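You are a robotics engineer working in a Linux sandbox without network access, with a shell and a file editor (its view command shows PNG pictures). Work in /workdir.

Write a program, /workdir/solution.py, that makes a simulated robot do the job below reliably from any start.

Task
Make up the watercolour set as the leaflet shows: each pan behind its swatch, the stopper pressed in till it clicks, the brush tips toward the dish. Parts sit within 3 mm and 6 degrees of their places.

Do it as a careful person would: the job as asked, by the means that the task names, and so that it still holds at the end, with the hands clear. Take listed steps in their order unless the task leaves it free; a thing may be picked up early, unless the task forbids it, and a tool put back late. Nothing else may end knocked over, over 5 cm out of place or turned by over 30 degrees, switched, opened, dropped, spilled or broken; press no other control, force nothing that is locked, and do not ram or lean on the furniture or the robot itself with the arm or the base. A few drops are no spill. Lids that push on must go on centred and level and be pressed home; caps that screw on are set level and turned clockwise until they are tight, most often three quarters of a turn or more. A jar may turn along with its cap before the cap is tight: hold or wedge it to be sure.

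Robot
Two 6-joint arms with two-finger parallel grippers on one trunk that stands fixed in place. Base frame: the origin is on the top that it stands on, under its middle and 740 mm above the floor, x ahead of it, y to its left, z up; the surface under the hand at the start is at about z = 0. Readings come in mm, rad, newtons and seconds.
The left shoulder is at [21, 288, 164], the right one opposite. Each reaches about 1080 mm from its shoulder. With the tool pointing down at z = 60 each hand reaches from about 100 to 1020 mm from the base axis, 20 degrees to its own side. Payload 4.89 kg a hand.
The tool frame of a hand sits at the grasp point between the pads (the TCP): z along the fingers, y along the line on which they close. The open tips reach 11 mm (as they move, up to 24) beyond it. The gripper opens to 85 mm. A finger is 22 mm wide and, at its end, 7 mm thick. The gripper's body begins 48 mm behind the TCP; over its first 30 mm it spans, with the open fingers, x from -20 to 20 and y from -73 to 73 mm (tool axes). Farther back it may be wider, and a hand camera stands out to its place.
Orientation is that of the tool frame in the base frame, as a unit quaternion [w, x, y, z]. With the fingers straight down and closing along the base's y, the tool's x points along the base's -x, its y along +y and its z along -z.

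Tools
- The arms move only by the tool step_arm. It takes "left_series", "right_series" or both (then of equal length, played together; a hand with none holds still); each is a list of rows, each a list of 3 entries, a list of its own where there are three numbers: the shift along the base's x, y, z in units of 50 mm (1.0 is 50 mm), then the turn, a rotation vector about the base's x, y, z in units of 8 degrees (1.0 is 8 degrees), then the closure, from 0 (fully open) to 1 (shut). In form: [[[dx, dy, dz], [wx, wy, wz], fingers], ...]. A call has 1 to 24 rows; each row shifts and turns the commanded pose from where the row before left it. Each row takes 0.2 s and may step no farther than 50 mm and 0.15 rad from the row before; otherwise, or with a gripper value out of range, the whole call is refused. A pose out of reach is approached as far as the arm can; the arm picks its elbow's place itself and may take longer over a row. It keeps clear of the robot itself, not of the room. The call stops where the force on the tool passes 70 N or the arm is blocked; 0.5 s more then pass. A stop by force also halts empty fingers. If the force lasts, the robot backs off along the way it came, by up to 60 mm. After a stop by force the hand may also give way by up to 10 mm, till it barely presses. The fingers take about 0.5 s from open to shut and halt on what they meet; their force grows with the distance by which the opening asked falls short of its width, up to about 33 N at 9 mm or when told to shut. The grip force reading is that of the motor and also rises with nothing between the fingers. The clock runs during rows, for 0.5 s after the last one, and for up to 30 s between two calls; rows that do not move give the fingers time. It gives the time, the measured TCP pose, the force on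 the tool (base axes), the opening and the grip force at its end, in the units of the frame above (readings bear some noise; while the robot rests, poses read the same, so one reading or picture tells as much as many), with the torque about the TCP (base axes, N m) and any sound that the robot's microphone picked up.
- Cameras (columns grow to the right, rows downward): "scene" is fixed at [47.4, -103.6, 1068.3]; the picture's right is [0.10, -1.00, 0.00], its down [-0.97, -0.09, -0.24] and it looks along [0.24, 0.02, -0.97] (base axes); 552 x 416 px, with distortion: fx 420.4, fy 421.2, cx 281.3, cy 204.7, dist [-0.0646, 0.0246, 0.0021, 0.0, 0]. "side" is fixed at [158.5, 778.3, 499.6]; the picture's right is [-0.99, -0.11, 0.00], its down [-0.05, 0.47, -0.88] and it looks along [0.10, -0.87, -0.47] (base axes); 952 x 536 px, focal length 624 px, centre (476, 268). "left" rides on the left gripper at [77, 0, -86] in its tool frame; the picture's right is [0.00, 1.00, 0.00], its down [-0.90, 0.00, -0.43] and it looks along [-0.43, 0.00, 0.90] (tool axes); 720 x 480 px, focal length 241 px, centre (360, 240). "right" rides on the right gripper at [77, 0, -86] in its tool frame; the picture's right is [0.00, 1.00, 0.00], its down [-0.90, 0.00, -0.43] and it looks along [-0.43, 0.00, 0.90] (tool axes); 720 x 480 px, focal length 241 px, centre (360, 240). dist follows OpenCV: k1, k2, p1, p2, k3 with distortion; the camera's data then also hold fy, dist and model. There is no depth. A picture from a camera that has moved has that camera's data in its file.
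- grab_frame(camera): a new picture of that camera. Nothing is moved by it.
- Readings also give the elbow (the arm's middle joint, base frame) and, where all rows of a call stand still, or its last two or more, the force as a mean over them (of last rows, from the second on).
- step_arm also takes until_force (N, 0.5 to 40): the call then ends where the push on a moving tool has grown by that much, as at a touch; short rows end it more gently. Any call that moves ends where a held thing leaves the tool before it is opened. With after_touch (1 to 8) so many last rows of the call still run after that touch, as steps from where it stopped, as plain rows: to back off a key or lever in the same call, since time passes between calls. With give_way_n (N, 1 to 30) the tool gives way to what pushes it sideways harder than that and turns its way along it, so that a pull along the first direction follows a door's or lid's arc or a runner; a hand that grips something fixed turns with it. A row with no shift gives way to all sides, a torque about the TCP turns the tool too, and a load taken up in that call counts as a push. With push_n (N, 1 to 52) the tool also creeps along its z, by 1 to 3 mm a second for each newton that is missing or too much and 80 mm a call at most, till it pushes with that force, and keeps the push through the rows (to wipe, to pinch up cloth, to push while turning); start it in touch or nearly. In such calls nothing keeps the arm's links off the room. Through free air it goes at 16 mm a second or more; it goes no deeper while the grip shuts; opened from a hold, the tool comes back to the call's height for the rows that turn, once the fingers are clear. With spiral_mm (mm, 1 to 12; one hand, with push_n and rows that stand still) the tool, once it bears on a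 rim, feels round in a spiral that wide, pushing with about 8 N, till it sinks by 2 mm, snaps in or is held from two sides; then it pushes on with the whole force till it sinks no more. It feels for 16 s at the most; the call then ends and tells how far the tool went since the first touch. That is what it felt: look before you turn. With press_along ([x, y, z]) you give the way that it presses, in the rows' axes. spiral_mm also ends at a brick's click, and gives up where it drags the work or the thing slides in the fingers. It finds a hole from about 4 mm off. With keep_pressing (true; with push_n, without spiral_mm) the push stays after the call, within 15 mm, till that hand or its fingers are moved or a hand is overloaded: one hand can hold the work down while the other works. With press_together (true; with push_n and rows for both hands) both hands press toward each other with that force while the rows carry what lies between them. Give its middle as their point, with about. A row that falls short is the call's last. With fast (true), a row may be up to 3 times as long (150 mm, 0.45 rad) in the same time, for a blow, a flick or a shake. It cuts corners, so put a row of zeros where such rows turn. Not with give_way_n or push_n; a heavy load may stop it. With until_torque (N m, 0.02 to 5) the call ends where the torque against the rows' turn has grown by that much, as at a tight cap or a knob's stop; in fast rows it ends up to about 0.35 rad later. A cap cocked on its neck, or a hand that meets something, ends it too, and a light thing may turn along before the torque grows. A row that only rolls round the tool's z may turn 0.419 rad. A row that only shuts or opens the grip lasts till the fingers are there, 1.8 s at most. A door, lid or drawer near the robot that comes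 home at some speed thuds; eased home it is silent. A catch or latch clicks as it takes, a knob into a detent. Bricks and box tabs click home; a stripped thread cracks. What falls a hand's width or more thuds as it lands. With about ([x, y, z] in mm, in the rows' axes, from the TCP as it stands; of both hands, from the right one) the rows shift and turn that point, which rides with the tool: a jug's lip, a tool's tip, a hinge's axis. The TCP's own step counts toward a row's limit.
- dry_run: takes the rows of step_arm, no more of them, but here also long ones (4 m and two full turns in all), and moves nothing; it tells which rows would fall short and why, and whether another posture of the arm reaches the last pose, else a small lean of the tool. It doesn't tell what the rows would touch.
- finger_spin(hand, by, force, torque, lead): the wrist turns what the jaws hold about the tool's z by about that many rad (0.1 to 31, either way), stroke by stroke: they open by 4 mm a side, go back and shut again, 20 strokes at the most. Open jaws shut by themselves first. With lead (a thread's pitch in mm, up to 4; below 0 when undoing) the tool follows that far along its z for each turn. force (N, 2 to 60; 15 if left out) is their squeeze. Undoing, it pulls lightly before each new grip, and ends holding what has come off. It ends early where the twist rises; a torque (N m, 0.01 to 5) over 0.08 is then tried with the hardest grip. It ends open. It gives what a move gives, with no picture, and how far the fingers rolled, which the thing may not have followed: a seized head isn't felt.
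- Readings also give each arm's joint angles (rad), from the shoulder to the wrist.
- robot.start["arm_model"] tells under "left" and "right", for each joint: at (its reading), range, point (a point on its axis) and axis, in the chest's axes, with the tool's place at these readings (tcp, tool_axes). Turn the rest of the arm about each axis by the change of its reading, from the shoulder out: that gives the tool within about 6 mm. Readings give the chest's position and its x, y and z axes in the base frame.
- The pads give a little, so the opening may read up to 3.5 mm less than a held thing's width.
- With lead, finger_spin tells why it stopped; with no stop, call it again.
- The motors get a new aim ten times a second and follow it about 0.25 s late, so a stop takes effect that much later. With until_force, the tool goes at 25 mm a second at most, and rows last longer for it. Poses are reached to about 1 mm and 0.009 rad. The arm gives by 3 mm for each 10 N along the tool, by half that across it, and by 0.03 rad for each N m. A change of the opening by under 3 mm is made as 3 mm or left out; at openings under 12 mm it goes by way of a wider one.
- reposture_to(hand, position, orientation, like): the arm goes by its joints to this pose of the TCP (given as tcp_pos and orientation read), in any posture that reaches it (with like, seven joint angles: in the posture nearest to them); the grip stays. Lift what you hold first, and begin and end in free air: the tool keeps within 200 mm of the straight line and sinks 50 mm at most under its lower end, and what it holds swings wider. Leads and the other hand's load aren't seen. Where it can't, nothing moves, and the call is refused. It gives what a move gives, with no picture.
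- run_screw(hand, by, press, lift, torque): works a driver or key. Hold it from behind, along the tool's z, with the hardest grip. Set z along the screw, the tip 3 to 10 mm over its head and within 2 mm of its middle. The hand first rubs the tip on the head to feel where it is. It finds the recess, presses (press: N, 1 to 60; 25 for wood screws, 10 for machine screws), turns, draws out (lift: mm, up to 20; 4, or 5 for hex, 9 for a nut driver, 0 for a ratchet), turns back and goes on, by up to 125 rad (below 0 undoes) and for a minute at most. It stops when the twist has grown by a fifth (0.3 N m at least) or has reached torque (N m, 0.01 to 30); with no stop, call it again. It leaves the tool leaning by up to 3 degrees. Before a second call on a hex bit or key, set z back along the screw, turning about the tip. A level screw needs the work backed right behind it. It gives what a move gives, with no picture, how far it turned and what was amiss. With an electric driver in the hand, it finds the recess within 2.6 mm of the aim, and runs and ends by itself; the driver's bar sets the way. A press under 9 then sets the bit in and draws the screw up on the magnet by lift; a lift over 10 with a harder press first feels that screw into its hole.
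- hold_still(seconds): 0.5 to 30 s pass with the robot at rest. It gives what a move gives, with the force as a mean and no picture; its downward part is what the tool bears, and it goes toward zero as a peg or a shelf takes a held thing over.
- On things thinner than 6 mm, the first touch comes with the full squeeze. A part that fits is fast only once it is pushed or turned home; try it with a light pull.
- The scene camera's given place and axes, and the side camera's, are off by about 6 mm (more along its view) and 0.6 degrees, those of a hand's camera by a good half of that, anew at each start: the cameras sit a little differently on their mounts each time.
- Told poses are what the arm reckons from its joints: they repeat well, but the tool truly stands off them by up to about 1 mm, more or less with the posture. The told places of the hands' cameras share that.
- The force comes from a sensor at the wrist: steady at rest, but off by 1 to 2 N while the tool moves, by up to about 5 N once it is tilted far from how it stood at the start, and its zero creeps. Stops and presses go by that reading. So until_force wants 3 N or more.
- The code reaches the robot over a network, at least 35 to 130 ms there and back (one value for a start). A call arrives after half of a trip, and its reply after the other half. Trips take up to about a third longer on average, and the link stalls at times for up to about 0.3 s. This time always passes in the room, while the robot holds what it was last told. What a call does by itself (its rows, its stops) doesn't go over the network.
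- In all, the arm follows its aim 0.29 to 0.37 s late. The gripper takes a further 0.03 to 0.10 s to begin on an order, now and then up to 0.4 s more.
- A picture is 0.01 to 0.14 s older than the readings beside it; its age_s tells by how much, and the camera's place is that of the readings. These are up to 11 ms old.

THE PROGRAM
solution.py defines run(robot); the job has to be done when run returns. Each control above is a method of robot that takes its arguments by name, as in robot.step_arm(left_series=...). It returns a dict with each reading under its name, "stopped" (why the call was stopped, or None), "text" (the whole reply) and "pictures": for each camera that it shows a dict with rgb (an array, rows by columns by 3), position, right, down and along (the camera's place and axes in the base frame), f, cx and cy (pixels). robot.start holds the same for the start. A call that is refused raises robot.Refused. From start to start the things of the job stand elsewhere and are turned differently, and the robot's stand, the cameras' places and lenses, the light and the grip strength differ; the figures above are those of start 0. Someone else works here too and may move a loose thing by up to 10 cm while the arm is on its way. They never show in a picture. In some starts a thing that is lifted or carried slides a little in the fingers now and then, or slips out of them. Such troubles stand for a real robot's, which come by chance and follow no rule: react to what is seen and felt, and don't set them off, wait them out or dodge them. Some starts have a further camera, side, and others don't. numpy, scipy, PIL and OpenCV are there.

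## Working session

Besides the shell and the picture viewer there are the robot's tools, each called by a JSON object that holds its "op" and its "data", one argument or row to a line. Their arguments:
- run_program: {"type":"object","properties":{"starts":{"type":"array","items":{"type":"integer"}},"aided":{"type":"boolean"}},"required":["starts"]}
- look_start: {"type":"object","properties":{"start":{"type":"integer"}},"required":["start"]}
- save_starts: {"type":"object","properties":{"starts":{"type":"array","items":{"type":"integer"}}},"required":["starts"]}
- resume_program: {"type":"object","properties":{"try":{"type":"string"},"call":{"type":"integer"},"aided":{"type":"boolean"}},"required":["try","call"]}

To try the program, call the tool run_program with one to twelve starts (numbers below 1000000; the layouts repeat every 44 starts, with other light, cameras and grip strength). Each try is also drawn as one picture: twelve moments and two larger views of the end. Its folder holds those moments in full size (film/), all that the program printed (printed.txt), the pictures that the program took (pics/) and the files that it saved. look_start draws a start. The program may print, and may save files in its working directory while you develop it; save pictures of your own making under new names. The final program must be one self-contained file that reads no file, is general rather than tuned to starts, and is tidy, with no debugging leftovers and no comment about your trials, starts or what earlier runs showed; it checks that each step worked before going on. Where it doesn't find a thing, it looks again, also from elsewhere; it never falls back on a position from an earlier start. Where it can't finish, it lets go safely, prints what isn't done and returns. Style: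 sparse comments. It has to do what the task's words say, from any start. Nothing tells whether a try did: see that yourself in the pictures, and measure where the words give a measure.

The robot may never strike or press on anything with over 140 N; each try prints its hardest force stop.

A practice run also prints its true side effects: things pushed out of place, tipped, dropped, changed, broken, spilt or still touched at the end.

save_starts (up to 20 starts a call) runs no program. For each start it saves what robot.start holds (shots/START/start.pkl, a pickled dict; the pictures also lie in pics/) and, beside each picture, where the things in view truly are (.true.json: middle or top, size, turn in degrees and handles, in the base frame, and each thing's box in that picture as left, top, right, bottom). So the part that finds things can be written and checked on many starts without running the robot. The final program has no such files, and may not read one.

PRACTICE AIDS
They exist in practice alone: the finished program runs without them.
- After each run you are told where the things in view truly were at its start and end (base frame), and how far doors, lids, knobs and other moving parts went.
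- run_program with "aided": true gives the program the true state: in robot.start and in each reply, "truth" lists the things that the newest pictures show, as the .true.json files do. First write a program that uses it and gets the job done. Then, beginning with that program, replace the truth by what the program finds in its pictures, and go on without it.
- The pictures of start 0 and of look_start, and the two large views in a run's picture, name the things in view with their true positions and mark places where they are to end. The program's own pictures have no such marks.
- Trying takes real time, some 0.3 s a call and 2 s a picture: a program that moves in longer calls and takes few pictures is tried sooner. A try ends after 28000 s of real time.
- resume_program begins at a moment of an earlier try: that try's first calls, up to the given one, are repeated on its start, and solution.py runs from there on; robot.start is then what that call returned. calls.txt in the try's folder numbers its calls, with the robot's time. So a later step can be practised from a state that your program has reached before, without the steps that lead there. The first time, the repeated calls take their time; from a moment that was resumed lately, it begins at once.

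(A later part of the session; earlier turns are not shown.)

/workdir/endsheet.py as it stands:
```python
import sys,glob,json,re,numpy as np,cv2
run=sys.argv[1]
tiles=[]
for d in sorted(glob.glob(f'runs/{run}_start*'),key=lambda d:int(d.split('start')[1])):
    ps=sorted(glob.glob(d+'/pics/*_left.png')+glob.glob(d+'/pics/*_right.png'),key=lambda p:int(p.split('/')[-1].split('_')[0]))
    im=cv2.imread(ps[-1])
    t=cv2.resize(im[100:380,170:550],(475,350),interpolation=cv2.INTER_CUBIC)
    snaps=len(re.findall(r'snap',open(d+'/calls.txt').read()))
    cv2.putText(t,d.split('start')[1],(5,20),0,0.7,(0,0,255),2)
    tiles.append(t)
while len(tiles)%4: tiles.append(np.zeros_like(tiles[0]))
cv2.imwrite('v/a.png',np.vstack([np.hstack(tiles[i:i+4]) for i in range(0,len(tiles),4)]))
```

{"op": "run_program", "data": {
  "starts": [20032,20033,20034,20035,20036,20037,20038,20039,20040,20041,20042]
}}

```text
start 20032: the program ran to its end; ended at 627 s after 524 calls; force stops 0; side effects: none; picture: runs/035_start20032/film.png
truly, at the start (base frame, mm): yellow paint pan middle [229.0, 186.0, 8.0], turned -87.0 degrees; orange paint pan middle [262.0, 230.0, 8.0], turned -45.0 degrees; red paint pan middle [538.0, 208.0, 8.0], turned -101.0 degrees; pink paint pan middle [379.0, 344.0, 8.0], turned -74.0 degrees; purple paint pan middle [467.0, 184.0, 8.0], turned -114.0 degrees; blue paint pan middle [232.0, 325.0, 8.0], turned -111.0 degrees; teal paint pan middle [377.0, 270.0, 8.0], turned -91.0 degrees; green paint pan middle [426.0, 281.0, 8.0], turned 97.0 degrees; beige paint pan middle [399.0, 186.0, 8.0], turned -98.0 degrees; brown paint pan middle [505.0, 344.0, 8.0], turned -170.0 degrees; grey paint pan middle [162.0, 83.0, 8.0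], turned -80.0 degrees; black paint pan middle [317.0, 193.0, 8.0], turned -131.0 degrees; mixing dish middle [145.0, -209.0, 9.0], turned -97.0 degrees; water pot middle [190.0, -386.0, 21.0], turned 157.0 degrees; brush rest middle [302.0, -205.0, 12.0], turned -5.0 degrees; small cane brush middle [443.0, -252.0, 24.0], turned -90.0 degrees
truly, at the end (base frame, mm): yellow paint pan middle [419.0, 108.0, 20.0], turned 89.0 degrees; orange paint pan middle [419.0, 80.0, 20.0], turned 90.0 degrees; red paint pan middle [419.0, 53.0, 20.0], turned -90.0 degrees; pink paint pan middle [419.0, 27.0, 20.0], turned -91.0 degrees; purple paint pan middle [419.0, 0.0, 20.0], turned 90.0 degrees; blue paint pan middle [419.0, -28.0, 20.0], turned 90.0 degrees; teal paint pan middle [367.0, 107.0, 20.0], turned -90.0 degrees; green paint pan middle [368.0, 81.0, 20.0], turned -90.0 degrees; beige paint pan middle [368.0, 54.0, 20.0], turned 90.0 degrees; brown paint pan middle [367.0, 26.0, 20.0], turned 90.0 degrees; grey paint pan middle [367.0, 0.0, 20.0], turned -91.0 degrees; black paint pan middle [367.0, -27.0, 20.0], turned 90.0 degrees; mixing dish middle [315.0, -88.0, 21.0], turned -127.0 degrees; water pot middle [404.0, -88.0, 33.0], turned -143.0 degrees; brush rest middle [303.0, 88.0, 24.0], turned 90.0 degrees; small cane brush middle [318.0, 35.0, 36.0], turned -90.0 degrees
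The set is made up.

start 20033: the program ran to its end; ended at 608 s after 502 calls; force stops 0; side effects: none; picture: runs/035_start20033/film.png
truly, at the start (base frame, mm): yellow paint pan middle [359.0, 187.0, 8.0], turned -85.0 degrees; orange paint pan middle [230.0, 128.0, 8.0], turned -109.0 degrees; red paint pan middle [512.0, 227.0, 8.0], turned -120.0 degrees; pink paint pan middle [222.0, 329.0, 8.0], turned -63.0 degrees; purple paint pan middle [473.0, 168.0, 8.0], turned -99.0 degrees; blue paint pan middle [329.0, 331.0, 8.0], turned -104.0 degrees; teal paint pan middle [418.0, 284.0, 8.0], turned -70.0 degrees; green paint pan middle [351.0, 276.0, 8.0], turned -86.0 degrees; beige paint pan middle [180.0, 258.0, 8.0], turned -84.0 degrees; brown paint pan middle [443.0, 365.0, 8.0], turned -114.0 degrees; grey paint pan middle [287.0, 174.0, 8.0], turned -74.0 degrees; black paint pan middle [481.0, 94.0, 8.0], turned -102.0 degrees; mixing dish middle [226.0, -292.0, 9.0], turned -62.0 degrees; water pot middle [194.0, 64.0, 21.0], turned -37.0 degrees; brush rest middle [196.0, -63.0, 12.0], turned 93.0 degrees; small cane brush middle [443.0, -252.0, 24.0], turned -90.0 degrees
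truly, at the end (base frame, mm): yellow paint pan middle [419.0, 108.0, 20.0], turned 91.0 degrees; orange paint pan middle [419.0, 81.0, 20.0], turned 90.0 degrees; red paint pan middle [419.0, 54.0, 20.0], turned -90.0 degrees; pink paint pan middle [419.0, 27.0, 20.0], turned -90.0 degrees; purple paint pan middle [419.0, 0.0, 20.0], turned 91.0 degrees; blue paint pan middle [419.0, -27.0, 20.0], turned 90.0 degrees; teal paint pan middle [367.0, 108.0, 20.0], turned 90.0 degrees; green paint pan middle [367.0, 81.0, 20.0], turned 89.0 degrees; beige paint pan middle [367.0, 54.0, 20.0], turned -91.0 degrees; brown paint pan middle [367.0, 27.0, 20.0], turned -90.0 degrees; grey paint pan middle [367.0, 0.0, 20.0], turned -89.0 degrees; black paint pan middle [367.0, -27.0, 20.0], turned -90.0 degrees; mixing dish middle [315.0, -88.0, 21.0], turned -31.0 degrees; water pot middle [403.0, -87.0, 33.0], turned -36.0 degrees; brush rest middle [302.0, 26.0, 24.0], turned -90.0 degrees; small cane brush middle [287.0, 35.0, 36.0], turned -90.0 degrees
The set is made up.

start 20034: the program ran to its end; ended at 616 s after 537 calls; force stops 0; side effects: none; picture: runs/035_start20034/film.png
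truly, at the start (base frame, mm): yellow paint pan middle [257.0, 165.0, 8.0], turned 12.0 degrees; orange paint pan middle [132.0, 240.0, 8.0], turned -79.0 degrees; red paint pan middle [319.0, 273.0, 8.0], turned -89.0 degrees; pink paint pan middle [228.0, 378.0, 8.0], turned -94.0 degrees; purple paint pan middle [353.0, 185.0, 8.0], turned 35.0 degrees; blue paint pan middle [136.0, 322.0, 8.0], turned -122.0 degrees; teal paint pan middle [198.0, 241.0, 8.0], turned -86.0 degrees; green paint pan middle [268.0, 274.0, 8.0], turned -79.0 degrees; beige paint pan middle [202.0, 319.0, 8.0], turned -73.0 degrees; brown paint pan middle [297.0, 372.0, 8.0], turned -113.0 degrees; grey paint pan middle [128.0, 44.0, 8.0], turned -134.0 degrees; black paint pan middle [171.0, 192.0, 8.0], turned -124.0 degrees; mixing dish middle [179.0, -338.0, 9.0], turned -90.0 degrees; water pot middle [110.0, 167.0, 21.0], turned -142.0 degrees; brush rest middle [16.0, -136.0, 12.0], turned 135.0 degrees; small cane brush middle [343.0, -252.0, 24.0], turned -90.0 degrees
truly, at the end (base frame, mm): yellow paint pan middle [319.0, 108.0, 20.0], turned 90.0 degrees; orange paint pan middle [319.0, 81.0, 20.0], turned -90.0 degrees; red paint pan middle [319.0, 54.0, 20.0], turned -90.0 degrees; pink paint pan middle [319.0, 27.0, 20.0], turned -89.0 degrees; purple paint pan middle [319.0, 0.0, 20.0], turned -90.0 degrees; blue paint pan middle [319.0, -27.0, 20.0], turned 90.0 degrees; teal paint pan middle [267.0, 108.0, 20.0], turned 90.0 degrees; green paint pan middle [267.0, 81.0, 20.0], turned 90.0 degrees; beige paint pan middle [267.0, 54.0, 20.0], turned -90.0 degrees; brown paint pan middle [267.0, 27.0, 20.0], turned 90.0 degrees; grey paint pan middle [267.0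, 0.0, 20.0], turned -91.0 degrees; black paint pan middle [267.0, -27.0, 20.0], turned -90.0 degrees; mixing dish middle [215.0, -88.0, 21.0], turned -60.0 degrees; water pot middle [303.0, -88.0, 33.0], turned -172.0 degrees; brush rest middle [202.0, 26.0, 24.0], turned 90.0 degrees; small cane brush middle [217.0, 35.0, 36.0], turned -90.0 degrees
The set is made up.

start 20035: the program ran to its end; ended at 702 s after 541 calls; force stops 0; side effects: none; picture: runs/035_start20035/film.png
truly, at the start (base frame, mm): yellow paint pan middle [167.0, 92.0, 8.0], turned -59.0 degrees; orange paint pan middle [178.0, 167.0, 8.0], turned -89.0 degrees; red paint pan middle [371.0, 333.0, 8.0], turned -97.0 degrees; pink paint pan middle [348.0, 432.0, 8.0], turned -103.0 degrees; purple paint pan middle [306.0, 225.0, 8.0], turned -108.0 degrees; blue paint pan middle [207.0, 394.0, 8.0], turned -86.0 degrees; teal paint pan middle [310.0, 345.0, 8.0], turned -7.0 degrees; green paint pan middle [362.0, 241.0, 8.0], turned -146.0 degrees; beige paint pan middle [204.0, 289.0, 8.0], turned -128.0 degrees; brown paint pan middle [414.0, 379.0, 8.0], turned 103.0 degrees; grey paint pan middle [110.0, 135.0, 8.0], turned 82.0 degrees; black paint pan middle [264.0, 286.0, 8.0], turned -89.0 degrees; mixing dish middle [111.0, -159.0, 9.0], turned -119.0 degrees; water pot middle [559.0, -169.0, 21.0], turned -126.0 degrees; brush rest middle [242.0, -174.0, 12.0], turned -144.0 degrees; small cane brush middle [393.0, -202.0, 24.0], turned -90.0 degrees
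truly, at the end (base frame, mm): yellow paint pan middle [369.0, 158.0, 20.0], turned 90.0 degrees; orange paint pan middle [369.0, 131.0, 20.0], turned 90.0 degrees; red paint pan middle [369.0, 104.0, 20.0], turned -90.0 degrees; pink paint pan middle [369.0, 76.0, 20.0], turned -90.0 degrees; purple paint pan middle [369.0, 50.0, 20.0], turned 90.0 degrees; blue paint pan middle [369.0, 23.0, 20.0], turned 90.0 degrees; teal paint pan middle [317.0, 157.0, 20.0], turned 90.0 degrees; green paint pan middle [317.0, 130.0, 20.0], turned -90.0 degrees; beige paint pan middle [317.0, 104.0, 20.0], turned 90.0 degrees; brown paint pan middle [317.0, 77.0, 20.0], turned 90.0 degrees; grey paint pan middle [317.0, 50.0, 20.0], turned 90.0 degrees; black paint pan middle [317.0, 22.0, 20.0], turned -90.0 degrees; mixing dish middle [265.0, -38.0, 21.0], turned -120.0 degrees; water pot middle [353.0, -38.0, 33.0], turned 114.0 degrees; brush rest middle [252.0, 138.0, 24.0], turned 90.0 degrees; small cane brush middle [267.0, 85.0, 36.0], turned -90.0 degrees
The set is made up.

start 20036: the program ran to its end; ended at 637 s after 516 calls; force stops 0; side effects: none; picture: runs/035_start20036/film.png
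truly, at the start (base frame, mm): yellow paint pan middle [483.0, 4.0, 8.0], turned -110.0 degrees; orange paint pan middle [237.0, 141.0, 8.0], turned -86.0 degrees; red paint pan middle [500.0, 96.0, 8.0], turned -111.0 degrees; pink paint pan middle [366.0, 264.0, 8.0], turned -68.0 degrees; purple paint pan middle [352.0, 86.0, 8.0], turned 25.0 degrees; blue paint pan middle [213.0, 193.0, 8.0], turned -128.0 degrees; teal paint pan middle [338.0, 196.0, 8.0], turned -73.0 degrees; green paint pan middle [440.0, 87.0, 8.0], turned -95.0 degrees; beige paint pan middle [278.0, 201.0, 8.0], turned -88.0 degrees; brown paint pan middle [456.0, 226.0, 8.0], turned -119.0 degrees; grey paint pan middle [148.0, -13.0, 8.0], turned -174.0 degrees; black paint pan middle [295.0, 138.0, 8.0], turned -99.0 degrees; mixing dish middle [239.0, -373.0, 9.0], turned -1.0 degrees; water pot middle [198.0, -94.0, 21.0], turned -4.0 degrees; brush rest middle [324.0, -308.0, 12.0], turned -67.0 degrees; small cane brush middle [444.0, -352.0, 24.0], turned -90.0 degrees
truly, at the end (base frame, mm): yellow paint pan middle [419.0, 8.0, 20.0], turned -90.0 degrees; orange paint pan middle [419.0, -19.0, 20.0], turned -90.0 degrees; red paint pan middle [419.0, -46.0, 20.0], turned -90.0 degrees; pink paint pan middle [419.0, -73.0, 20.0], turned -90.0 degrees; purple paint pan middle [419.0, -100.0, 20.0], turned -89.0 degrees; blue paint pan middle [419.0, -126.0, 20.0], turned 90.0 degrees; teal paint pan middle [367.0, 8.0, 20.0], turned 90.0 degrees; green paint pan middle [367.0, -19.0, 20.0], turned 90.0 degrees; beige paint pan middle [367.0, -46.0, 20.0], turned 89.0 degrees; brown paint pan middle [367.0, -73.0, 20.0], turned -90.0 degrees; grey paint pan middle [367.0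, -100.0, 20.0], turned -90.0 degrees; black paint pan middle [367.0, -127.0, 20.0], turned -90.0 degrees; mixing dish middle [315.0, -188.0, 21.0], turned -34.0 degrees; water pot middle [403.0, -188.0, 33.0], turned -4.0 degrees; brush rest middle [302.0, -74.0, 24.0], turned 90.0 degrees; small cane brush middle [287.0, -64.0, 36.0], turned -90.0 degrees
The set is made up.

start 20037: the program ran to its end; ended at 636 s after 519 calls; force stops 0; side effects: none; picture: runs/035_start20037/film.png
truly, at the start (base frame, mm): yellow paint pan middle [373.0, 70.0, 8.0], turned -79.0 degrees; orange paint pan middle [178.0, 108.0, 8.0], turned -52.0 degrees; red paint pan middle [418.0, 178.0, 8.0], turned -117.0 degrees; pink paint pan middle [313.0, 282.0, 8.0], turned -178.0 degrees; purple paint pan middle [477.0, 23.0, 8.0], turned -164.0 degrees; blue paint pan middle [226.0, 187.0, 8.0], turned -103.0 degrees; teal paint pan middle [426.0, 63.0, 8.0], turned -62.0 degrees; green paint pan middle [484.0, 136.0, 8.0], turned 108.0 degrees; beige paint pan middle [341.0, 204.0, 8.0], turned -103.0 degrees; brown paint pan middle [431.0, 247.0, 8.0], turned -89.0 degrees; grey paint pan middle [221.0, -34.0, 8.0], turned 3.0 degrees; black paint pan middle [243.0, 99.0, 8.0], turned -95.0 degrees; mixing dish middle [148.0, -302.0, 9.0], turned -30.0 degrees; water pot middle [46.0, -182.0, 21.0], turned -91.0 degrees; brush rest middle [213.0, -99.0, 12.0], turned 141.0 degrees; small cane brush middle [443.0, -352.0, 24.0], turned -90.0 degrees
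truly, at the end (base frame, mm): yellow paint pan middle [419.0, 9.0, 20.0], turned -90.0 degrees; orange paint pan middle [419.0, -19.0, 20.0], turned 91.0 degrees; red paint pan middle [419.0, -46.0, 20.0], turned -90.0 degrees; pink paint pan middle [419.0, -73.0, 20.0], turned 90.0 degrees; purple paint pan middle [419.0, -100.0, 20.0], turned 90.0 degrees; blue paint pan middle [419.0, -126.0, 20.0], turned -90.0 degrees; teal paint pan middle [367.0, 8.0, 20.0], turned 91.0 degrees; green paint pan middle [367.0, -19.0, 20.0], turned -90.0 degrees; beige paint pan middle [367.0, -46.0, 20.0], turned 90.0 degrees; brown paint pan middle [367.0, -73.0, 20.0], turned -90.0 degrees; grey paint pan middle [368.0, -100.0, 20.0], turned -90.0 degrees; black paint pan middle [368.0, -127.0, 20.0], turned -90.0 degrees; mixing dish middle [315.0, -188.0, 21.0], turned -31.0 degrees; water pot middle [404.0, -188.0, 33.0], turned 117.0 degrees; brush rest middle [303.0, -74.0, 24.0], turned -90.0 degrees; small cane brush middle [318.0, -64.0, 36.0], turned -90.0 degrees
The set is made up.

start 20038: the program ran to its end; ended at 610 s after 505 calls; force stops 0; side effects: none; picture: runs/035_start20038/film.png
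truly, at the start (base frame, mm): yellow paint pan middle [348.0, 233.0, 8.0], turned -113.0 degrees; orange paint pan middle [154.0, 200.0, 8.0], turned -163.0 degrees; red paint pan middle [515.0, 300.0, 8.0], turned -88.0 degrees; pink paint pan middle [360.0, 425.0, 8.0], turned -75.0 degrees; purple paint pan middle [424.0, 230.0, 8.0], turned -67.0 degrees; blue paint pan middle [171.0, 307.0, 8.0], turned -64.0 degrees; teal paint pan middle [355.0, 360.0, 8.0], turned 142.0 degrees; green paint pan middle [485.0, 221.0, 8.0], turned -81.0 degrees; beige paint pan middle [264.0, 315.0, 8.0], turned -70.0 degrees; brown paint pan middle [419.0, 412.0, 8.0], turned -78.0 degrees; grey paint pan middle [211.0, 228.0, 8.0], turned -95.0 degrees; black paint pan middle [255.0, 268.0, 8.0], turned -96.0 degrees; mixing dish middle [262.0, -266.0, 9.0], turned -103.0 degrees; water pot middle [196.0, -11.0, 21.0], turned 148.0 degrees; brush rest middle [262.0, -118.0, 12.0], turned -77.0 degrees; small cane brush middle [443.0, -202.0, 24.0], turned -90.0 degrees
truly, at the end (base frame, mm): yellow paint pan middle [419.0, 159.0, 20.0], turned -90.0 degrees; orange paint pan middle [419.0, 131.0, 20.0], turned -90.0 degrees; red paint pan middle [419.0, 104.0, 20.0], turned 90.0 degrees; pink paint pan middle [419.0, 78.0, 20.0], turned -89.0 degrees; purple paint pan middle [419.0, 51.0, 20.0], turned -90.0 degrees; blue paint pan middle [419.0, 24.0, 20.0], turned 91.0 degrees; teal paint pan middle [367.0, 159.0, 20.0], turned -90.0 degrees; green paint pan middle [367.0, 131.0, 20.0], turned 90.0 degrees; beige paint pan middle [367.0, 105.0, 20.0], turned -90.0 degrees; brown paint pan middle [367.0, 78.0, 20.0], turned -90.0 degrees; grey paint pan middle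 [367.0, 51.0, 20.0], turned -90.0 degrees; black paint pan middle [367.0, 23.0, 20.0], turned -90.0 degrees; mixing dish middle [315.0, -38.0, 21.0], turned -162.0 degrees; water pot middle [403.0, -37.0, 33.0], turned 148.0 degrees; brush rest middle [302.0, 139.0, 24.0], turned 90.0 degrees; small cane brush middle [288.0, 86.0, 36.0], turned -90.0 degrees
The set is made up.

start 20039: the program ran to its end; ended at 656 s after 513 calls; force stops 0; side effects: none; picture: runs/035_start20039/film.png
truly, at the start (base frame, mm): yellow paint pan middle [319.0, 161.0, 8.0], turned -98.0 degrees; orange paint pan middle [157.0, 235.0, 8.0], turned -86.0 degrees; red paint pan middle [353.0, 292.0, 8.0], turned -92.0 degrees; pink paint pan middle [168.0, 311.0, 8.0], turned -95.0 degrees; purple paint pan middle [382.0, 179.0, 8.0], turned -63.0 degrees; blue paint pan middle [294.0, 388.0, 8.0], turned -117.0 degrees; teal paint pan middle [282.0, 314.0, 8.0], turned -95.0 degrees; green paint pan middle [387.0, 240.0, 8.0], turned -92.0 degrees; beige paint pan middle [231.0, 324.0, 8.0], turned -112.0 degrees; brown paint pan middle [358.0, 342.0, 8.0], turned 15.0 degrees; grey paint pan middle [162.0, 172.0, 8.0], turned 151.0 degrees; black paint pan middle [271.0, 243.0, 8.0], turned -117.0 degrees; mixing dish middle [164.0, -314.0, 9.0], turned -108.0 degrees; water pot middle [160.0, 77.0, 21.0], turned 157.0 degrees; brush rest middle [71.0, -303.0, 12.0], turned -108.0 degrees; small cane brush middle [393.0, -252.0, 24.0], turned -90.0 degrees
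truly, at the end (base frame, mm): yellow paint pan middle [369.0, 108.0, 20.0], turned -90.0 degrees; orange paint pan middle [369.0, 81.0, 20.0], turned 90.0 degrees; red paint pan middle [369.0, 54.0, 20.0], turned -90.0 degrees; pink paint pan middle [369.0, 27.0, 20.0], turned -90.0 degrees; purple paint pan middle [369.0, 0.0, 20.0], turned -90.0 degrees; blue paint pan middle [369.0, -27.0, 20.0], turned -90.0 degrees; teal paint pan middle [317.0, 108.0, 20.0], turned 89.0 degrees; green paint pan middle [317.0, 81.0, 20.0], turned 90.0 degrees; beige paint pan middle [317.0, 54.0, 20.0], turned -90.0 degrees; brown paint pan middle [317.0, 27.0, 20.0], turned -90.0 degrees; grey paint pan middle [317.0, 0.0, 20.0], turned 90.0 degrees; black paint pan middle [317.0, -27.0, 20.0], turned 90.0 degrees; mixing dish middle [265.0, -88.0, 21.0], turned -107.0 degrees; water pot middle [353.0, -88.0, 33.0], turned 155.0 degrees; brush rest middle [252.0, 88.0, 24.0], turned 90.0 degrees; small cane brush middle [267.0, 35.0, 36.0], turned -90.0 degrees
The set is made up.

start 20040: the program ran to its end; ended at 675 s after 543 calls; force stops 0; side effects: none; picture: runs/035_start20040/film.png
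truly, at the start (base frame, mm): yellow paint pan middle [178.0, 46.0, 8.0], turned -58.0 degrees; orange paint pan middle [112.0, 48.0, 8.0], turned -98.0 degrees; red paint pan middle [488.0, 221.0, 8.0], turned -84.0 degrees; pink paint pan middle [399.0, 238.0, 8.0], turned -93.0 degrees; purple paint pan middle [378.0, 113.0, 8.0], turned -70.0 degrees; blue paint pan middle [239.0, 322.0, 8.0], turned -114.0 degrees; teal paint pan middle [184.0, 124.0, 8.0], turned -96.0 degrees; green paint pan middle [300.0, 117.0, 8.0], turned -120.0 degrees; beige paint pan middle [162.0, 241.0, 8.0], turned -109.0 degrees; brown paint pan middle [293.0, 328.0, 8.0], turned -91.0 degrees; grey paint pan middle [236.0, 149.0, 8.0], turned -85.0 degrees; black paint pan middle [323.0, 173.0, 8.0], turned -83.0 degrees; mixing dish middle [243.0, -399.0, 9.0], turned -99.0 degrees; water pot middle [336.0, -481.0, 21.0], turned 22.0 degrees; brush rest middle [196.0, -460.0, 12.0], turned 94.0 degrees; small cane brush middle [393.0, -302.0, 24.0], turned -90.0 degrees
truly, at the end (base frame, mm): yellow paint pan middle [369.0, 58.0, 20.0], turned 90.0 degrees; orange paint pan middle [368.0, 31.0, 20.0], turned 91.0 degrees; red paint pan middle [368.0, 4.0, 20.0], turned 90.0 degrees; pink paint pan middle [368.0, -23.0, 20.0], turned -91.0 degrees; purple paint pan middle [368.0, -50.0, 20.0], turned -90.0 degrees; blue paint pan middle [369.0, -77.0, 20.0], turned 90.0 degrees; teal paint pan middle [317.0, 58.0, 20.0], turned -90.0 degrees; green paint pan middle [317.0, 31.0, 20.0], turned -90.0 degrees; beige paint pan middle [317.0, 4.0, 20.0], turned -90.0 degrees; brown paint pan middle [316.0, -23.0, 20.0], turned -90.0 degrees; grey paint pan middle [316.0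, -50.0, 20.0], turned -91.0 degrees; black paint pan middle [317.0, -77.0, 20.0], turned -90.0 degrees; mixing dish middle [265.0, -139.0, 21.0], turned -158.0 degrees; water pot middle [353.0, -138.0, 33.0], turned 21.0 degrees; brush rest middle [252.0, 38.0, 24.0], turned 91.0 degrees; small cane brush middle [237.0, -16.0, 36.0], turned -90.0 degrees
The set is made up.

start 20041: the program ran to its end; ended at 671 s after 545 calls; force stops 0; side effects: none; picture: runs/035_start20041/film.png
truly, at the start (base frame, mm): yellow paint pan middle [368.0, 164.0, 8.0], turned -89.0 degrees; orange paint pan middle [279.0, 225.0, 8.0], turned -49.0 degrees; red paint pan middle [425.0, 279.0, 8.0], turned -127.0 degrees; pink paint pan middle [391.0, 394.0, 8.0], turned 169.0 degrees; purple paint pan middle [485.0, 193.0, 8.0], turned -77.0 degrees; blue paint pan middle [350.0, 333.0, 8.0], turned 56.0 degrees; teal paint pan middle [363.0, 286.0, 8.0], turned -85.0 degrees; green paint pan middle [488.0, 149.0, 8.0], turned -89.0 degrees; beige paint pan middle [422.0, 213.0, 8.0], turned -136.0 degrees; brown paint pan middle [480.0, 327.0, 8.0], turned -85.0 degrees; grey paint pan middle [215.0, 172.0, 8.0], turned -126.0 degrees; black paint pan middle [345.0, 233.0, 8.0], turned -92.0 degrees; mixing dish middle [294.0, -289.0, 9.0], turned -99.0 degrees; water pot middle [204.0, -395.0, 21.0], turned -49.0 degrees; brush rest middle [178.0, 92.0, 12.0], turned 0.0 degrees; small cane brush middle [443.0, -252.0, 24.0], turned -90.0 degrees
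truly, at the end (base frame, mm): yellow paint pan middle [419.0, 108.0, 20.0], turned -90.0 degrees; orange paint pan middle [419.0, 81.0, 20.0], turned -90.0 degrees; red paint pan middle [419.0, 55.0, 20.0], turned -90.0 degrees; pink paint pan middle [419.0, 27.0, 20.0], turned 91.0 degrees; purple paint pan middle [419.0, 0.0, 20.0], turned -90.0 degrees; blue paint pan middle [419.0, -26.0, 20.0], turned -90.0 degrees; teal paint pan middle [367.0, 108.0, 20.0], turned 90.0 degrees; green paint pan middle [367.0, 81.0, 20.0], turned 90.0 degrees; beige paint pan middle [367.0, 54.0, 20.0], turned -89.0 degrees; brown paint pan middle [366.0, 28.0, 20.0], turned -90.0 degrees; grey paint pan middle [367.0, 1.0, 20.0], turned 90.0 degrees; black paint pan middle [367.0, -26.0, 20.0], turned -90.0 degrees; mixing dish middle [315.0, -87.0, 21.0], turned 137.0 degrees; water pot middle [403.0, -87.0, 33.0], turned 5.0 degrees; brush rest middle [302.0, 88.0, 24.0], turned 91.0 degrees; small cane brush middle [317.0, 35.0, 36.0], turned -91.0 degrees
orange pan: the orange pan is not where it was
The set is made up.

start 20042: the program ran to its end; ended at 621 s after 510 calls; force stops 0; side effects: none; picture: runs/035_start20042/film.png
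truly, at the start (base frame, mm): yellow paint pan middle [258.0, 122.0, 8.0], turned -105.0 degrees; orange paint pan middle [93.0, 119.0, 8.0], turned -79.0 degrees; red paint pan middle [429.0, 193.0, 8.0], turned -88.0 degrees; pink paint pan middle [310.0, 233.0, 8.0], turned -95.0 degrees; purple paint pan middle [353.0, 156.0, 8.0], turned -64.0 degrees; blue paint pan middle [178.0, 290.0, 8.0], turned -122.0 degrees; teal paint pan middle [370.0, 108.0, 8.0], turned -68.0 degrees; green paint pan middle [308.0, 146.0, 8.0], turned 6.0 degrees; beige paint pan middle [81.0, 208.0, 8.0], turned 98.0 degrees; brown paint pan middle [371.0, 292.0, 8.0], turned -107.0 degrees; grey paint pan middle [166.0, 166.0, 8.0], turned -118.0 degrees; black paint pan middle [191.0, 223.0, 8.0], turned 105.0 degrees; mixing dish middle [219.0, -268.0, 9.0], turned 119.0 degrees; water pot middle [61.0, -159.0, 21.0], turned 5.0 degrees; brush rest middle [87.0, 50.0, 12.0], turned 50.0 degrees; small cane brush middle [343.0, -302.0, 24.0], turned -90.0 degrees
truly, at the end (base frame, mm): yellow paint pan middle [319.0, 58.0, 20.0], turned -90.0 degrees; orange paint pan middle [318.0, 31.0, 20.0], turned 90.0 degrees; red paint pan middle [319.0, 4.0, 20.0], turned 90.0 degrees; pink paint pan middle [319.0, -23.0, 20.0], turned -90.0 degrees; purple paint pan middle [319.0, -50.0, 20.0], turned -90.0 degrees; blue paint pan middle [319.0, -77.0, 20.0], turned 90.0 degrees; teal paint pan middle [267.0, 58.0, 20.0], turned 90.0 degrees; green paint pan middle [267.0, 31.0, 20.0], turned 90.0 degrees; beige paint pan middle [267.0, 4.0, 20.0], turned 90.0 degrees; brown paint pan middle [267.0, -23.0, 20.0], turned -90.0 degrees; grey paint pan middle [267.0, -50.0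, 20.0], turned -90.0 degrees; black paint pan middle [267.0, -77.0, 20.0], turned 90.0 degrees; mixing dish middle [215.0, -137.0, 21.0], turned -32.0 degrees; water pot middle [303.0, -138.0, 33.0], turned -148.0 degrees; brush rest middle [201.0, 38.0, 24.0], turned -90.0 degrees; small cane brush middle [188.0, -15.0, 36.0], turned -90.0 degrees
The set is made up.
```

```bash
cd /workdir && sed -i 's/(475,350)/(380,280)/' endsheet.py && python endsheet.py 035
```

```text
(no output)
```

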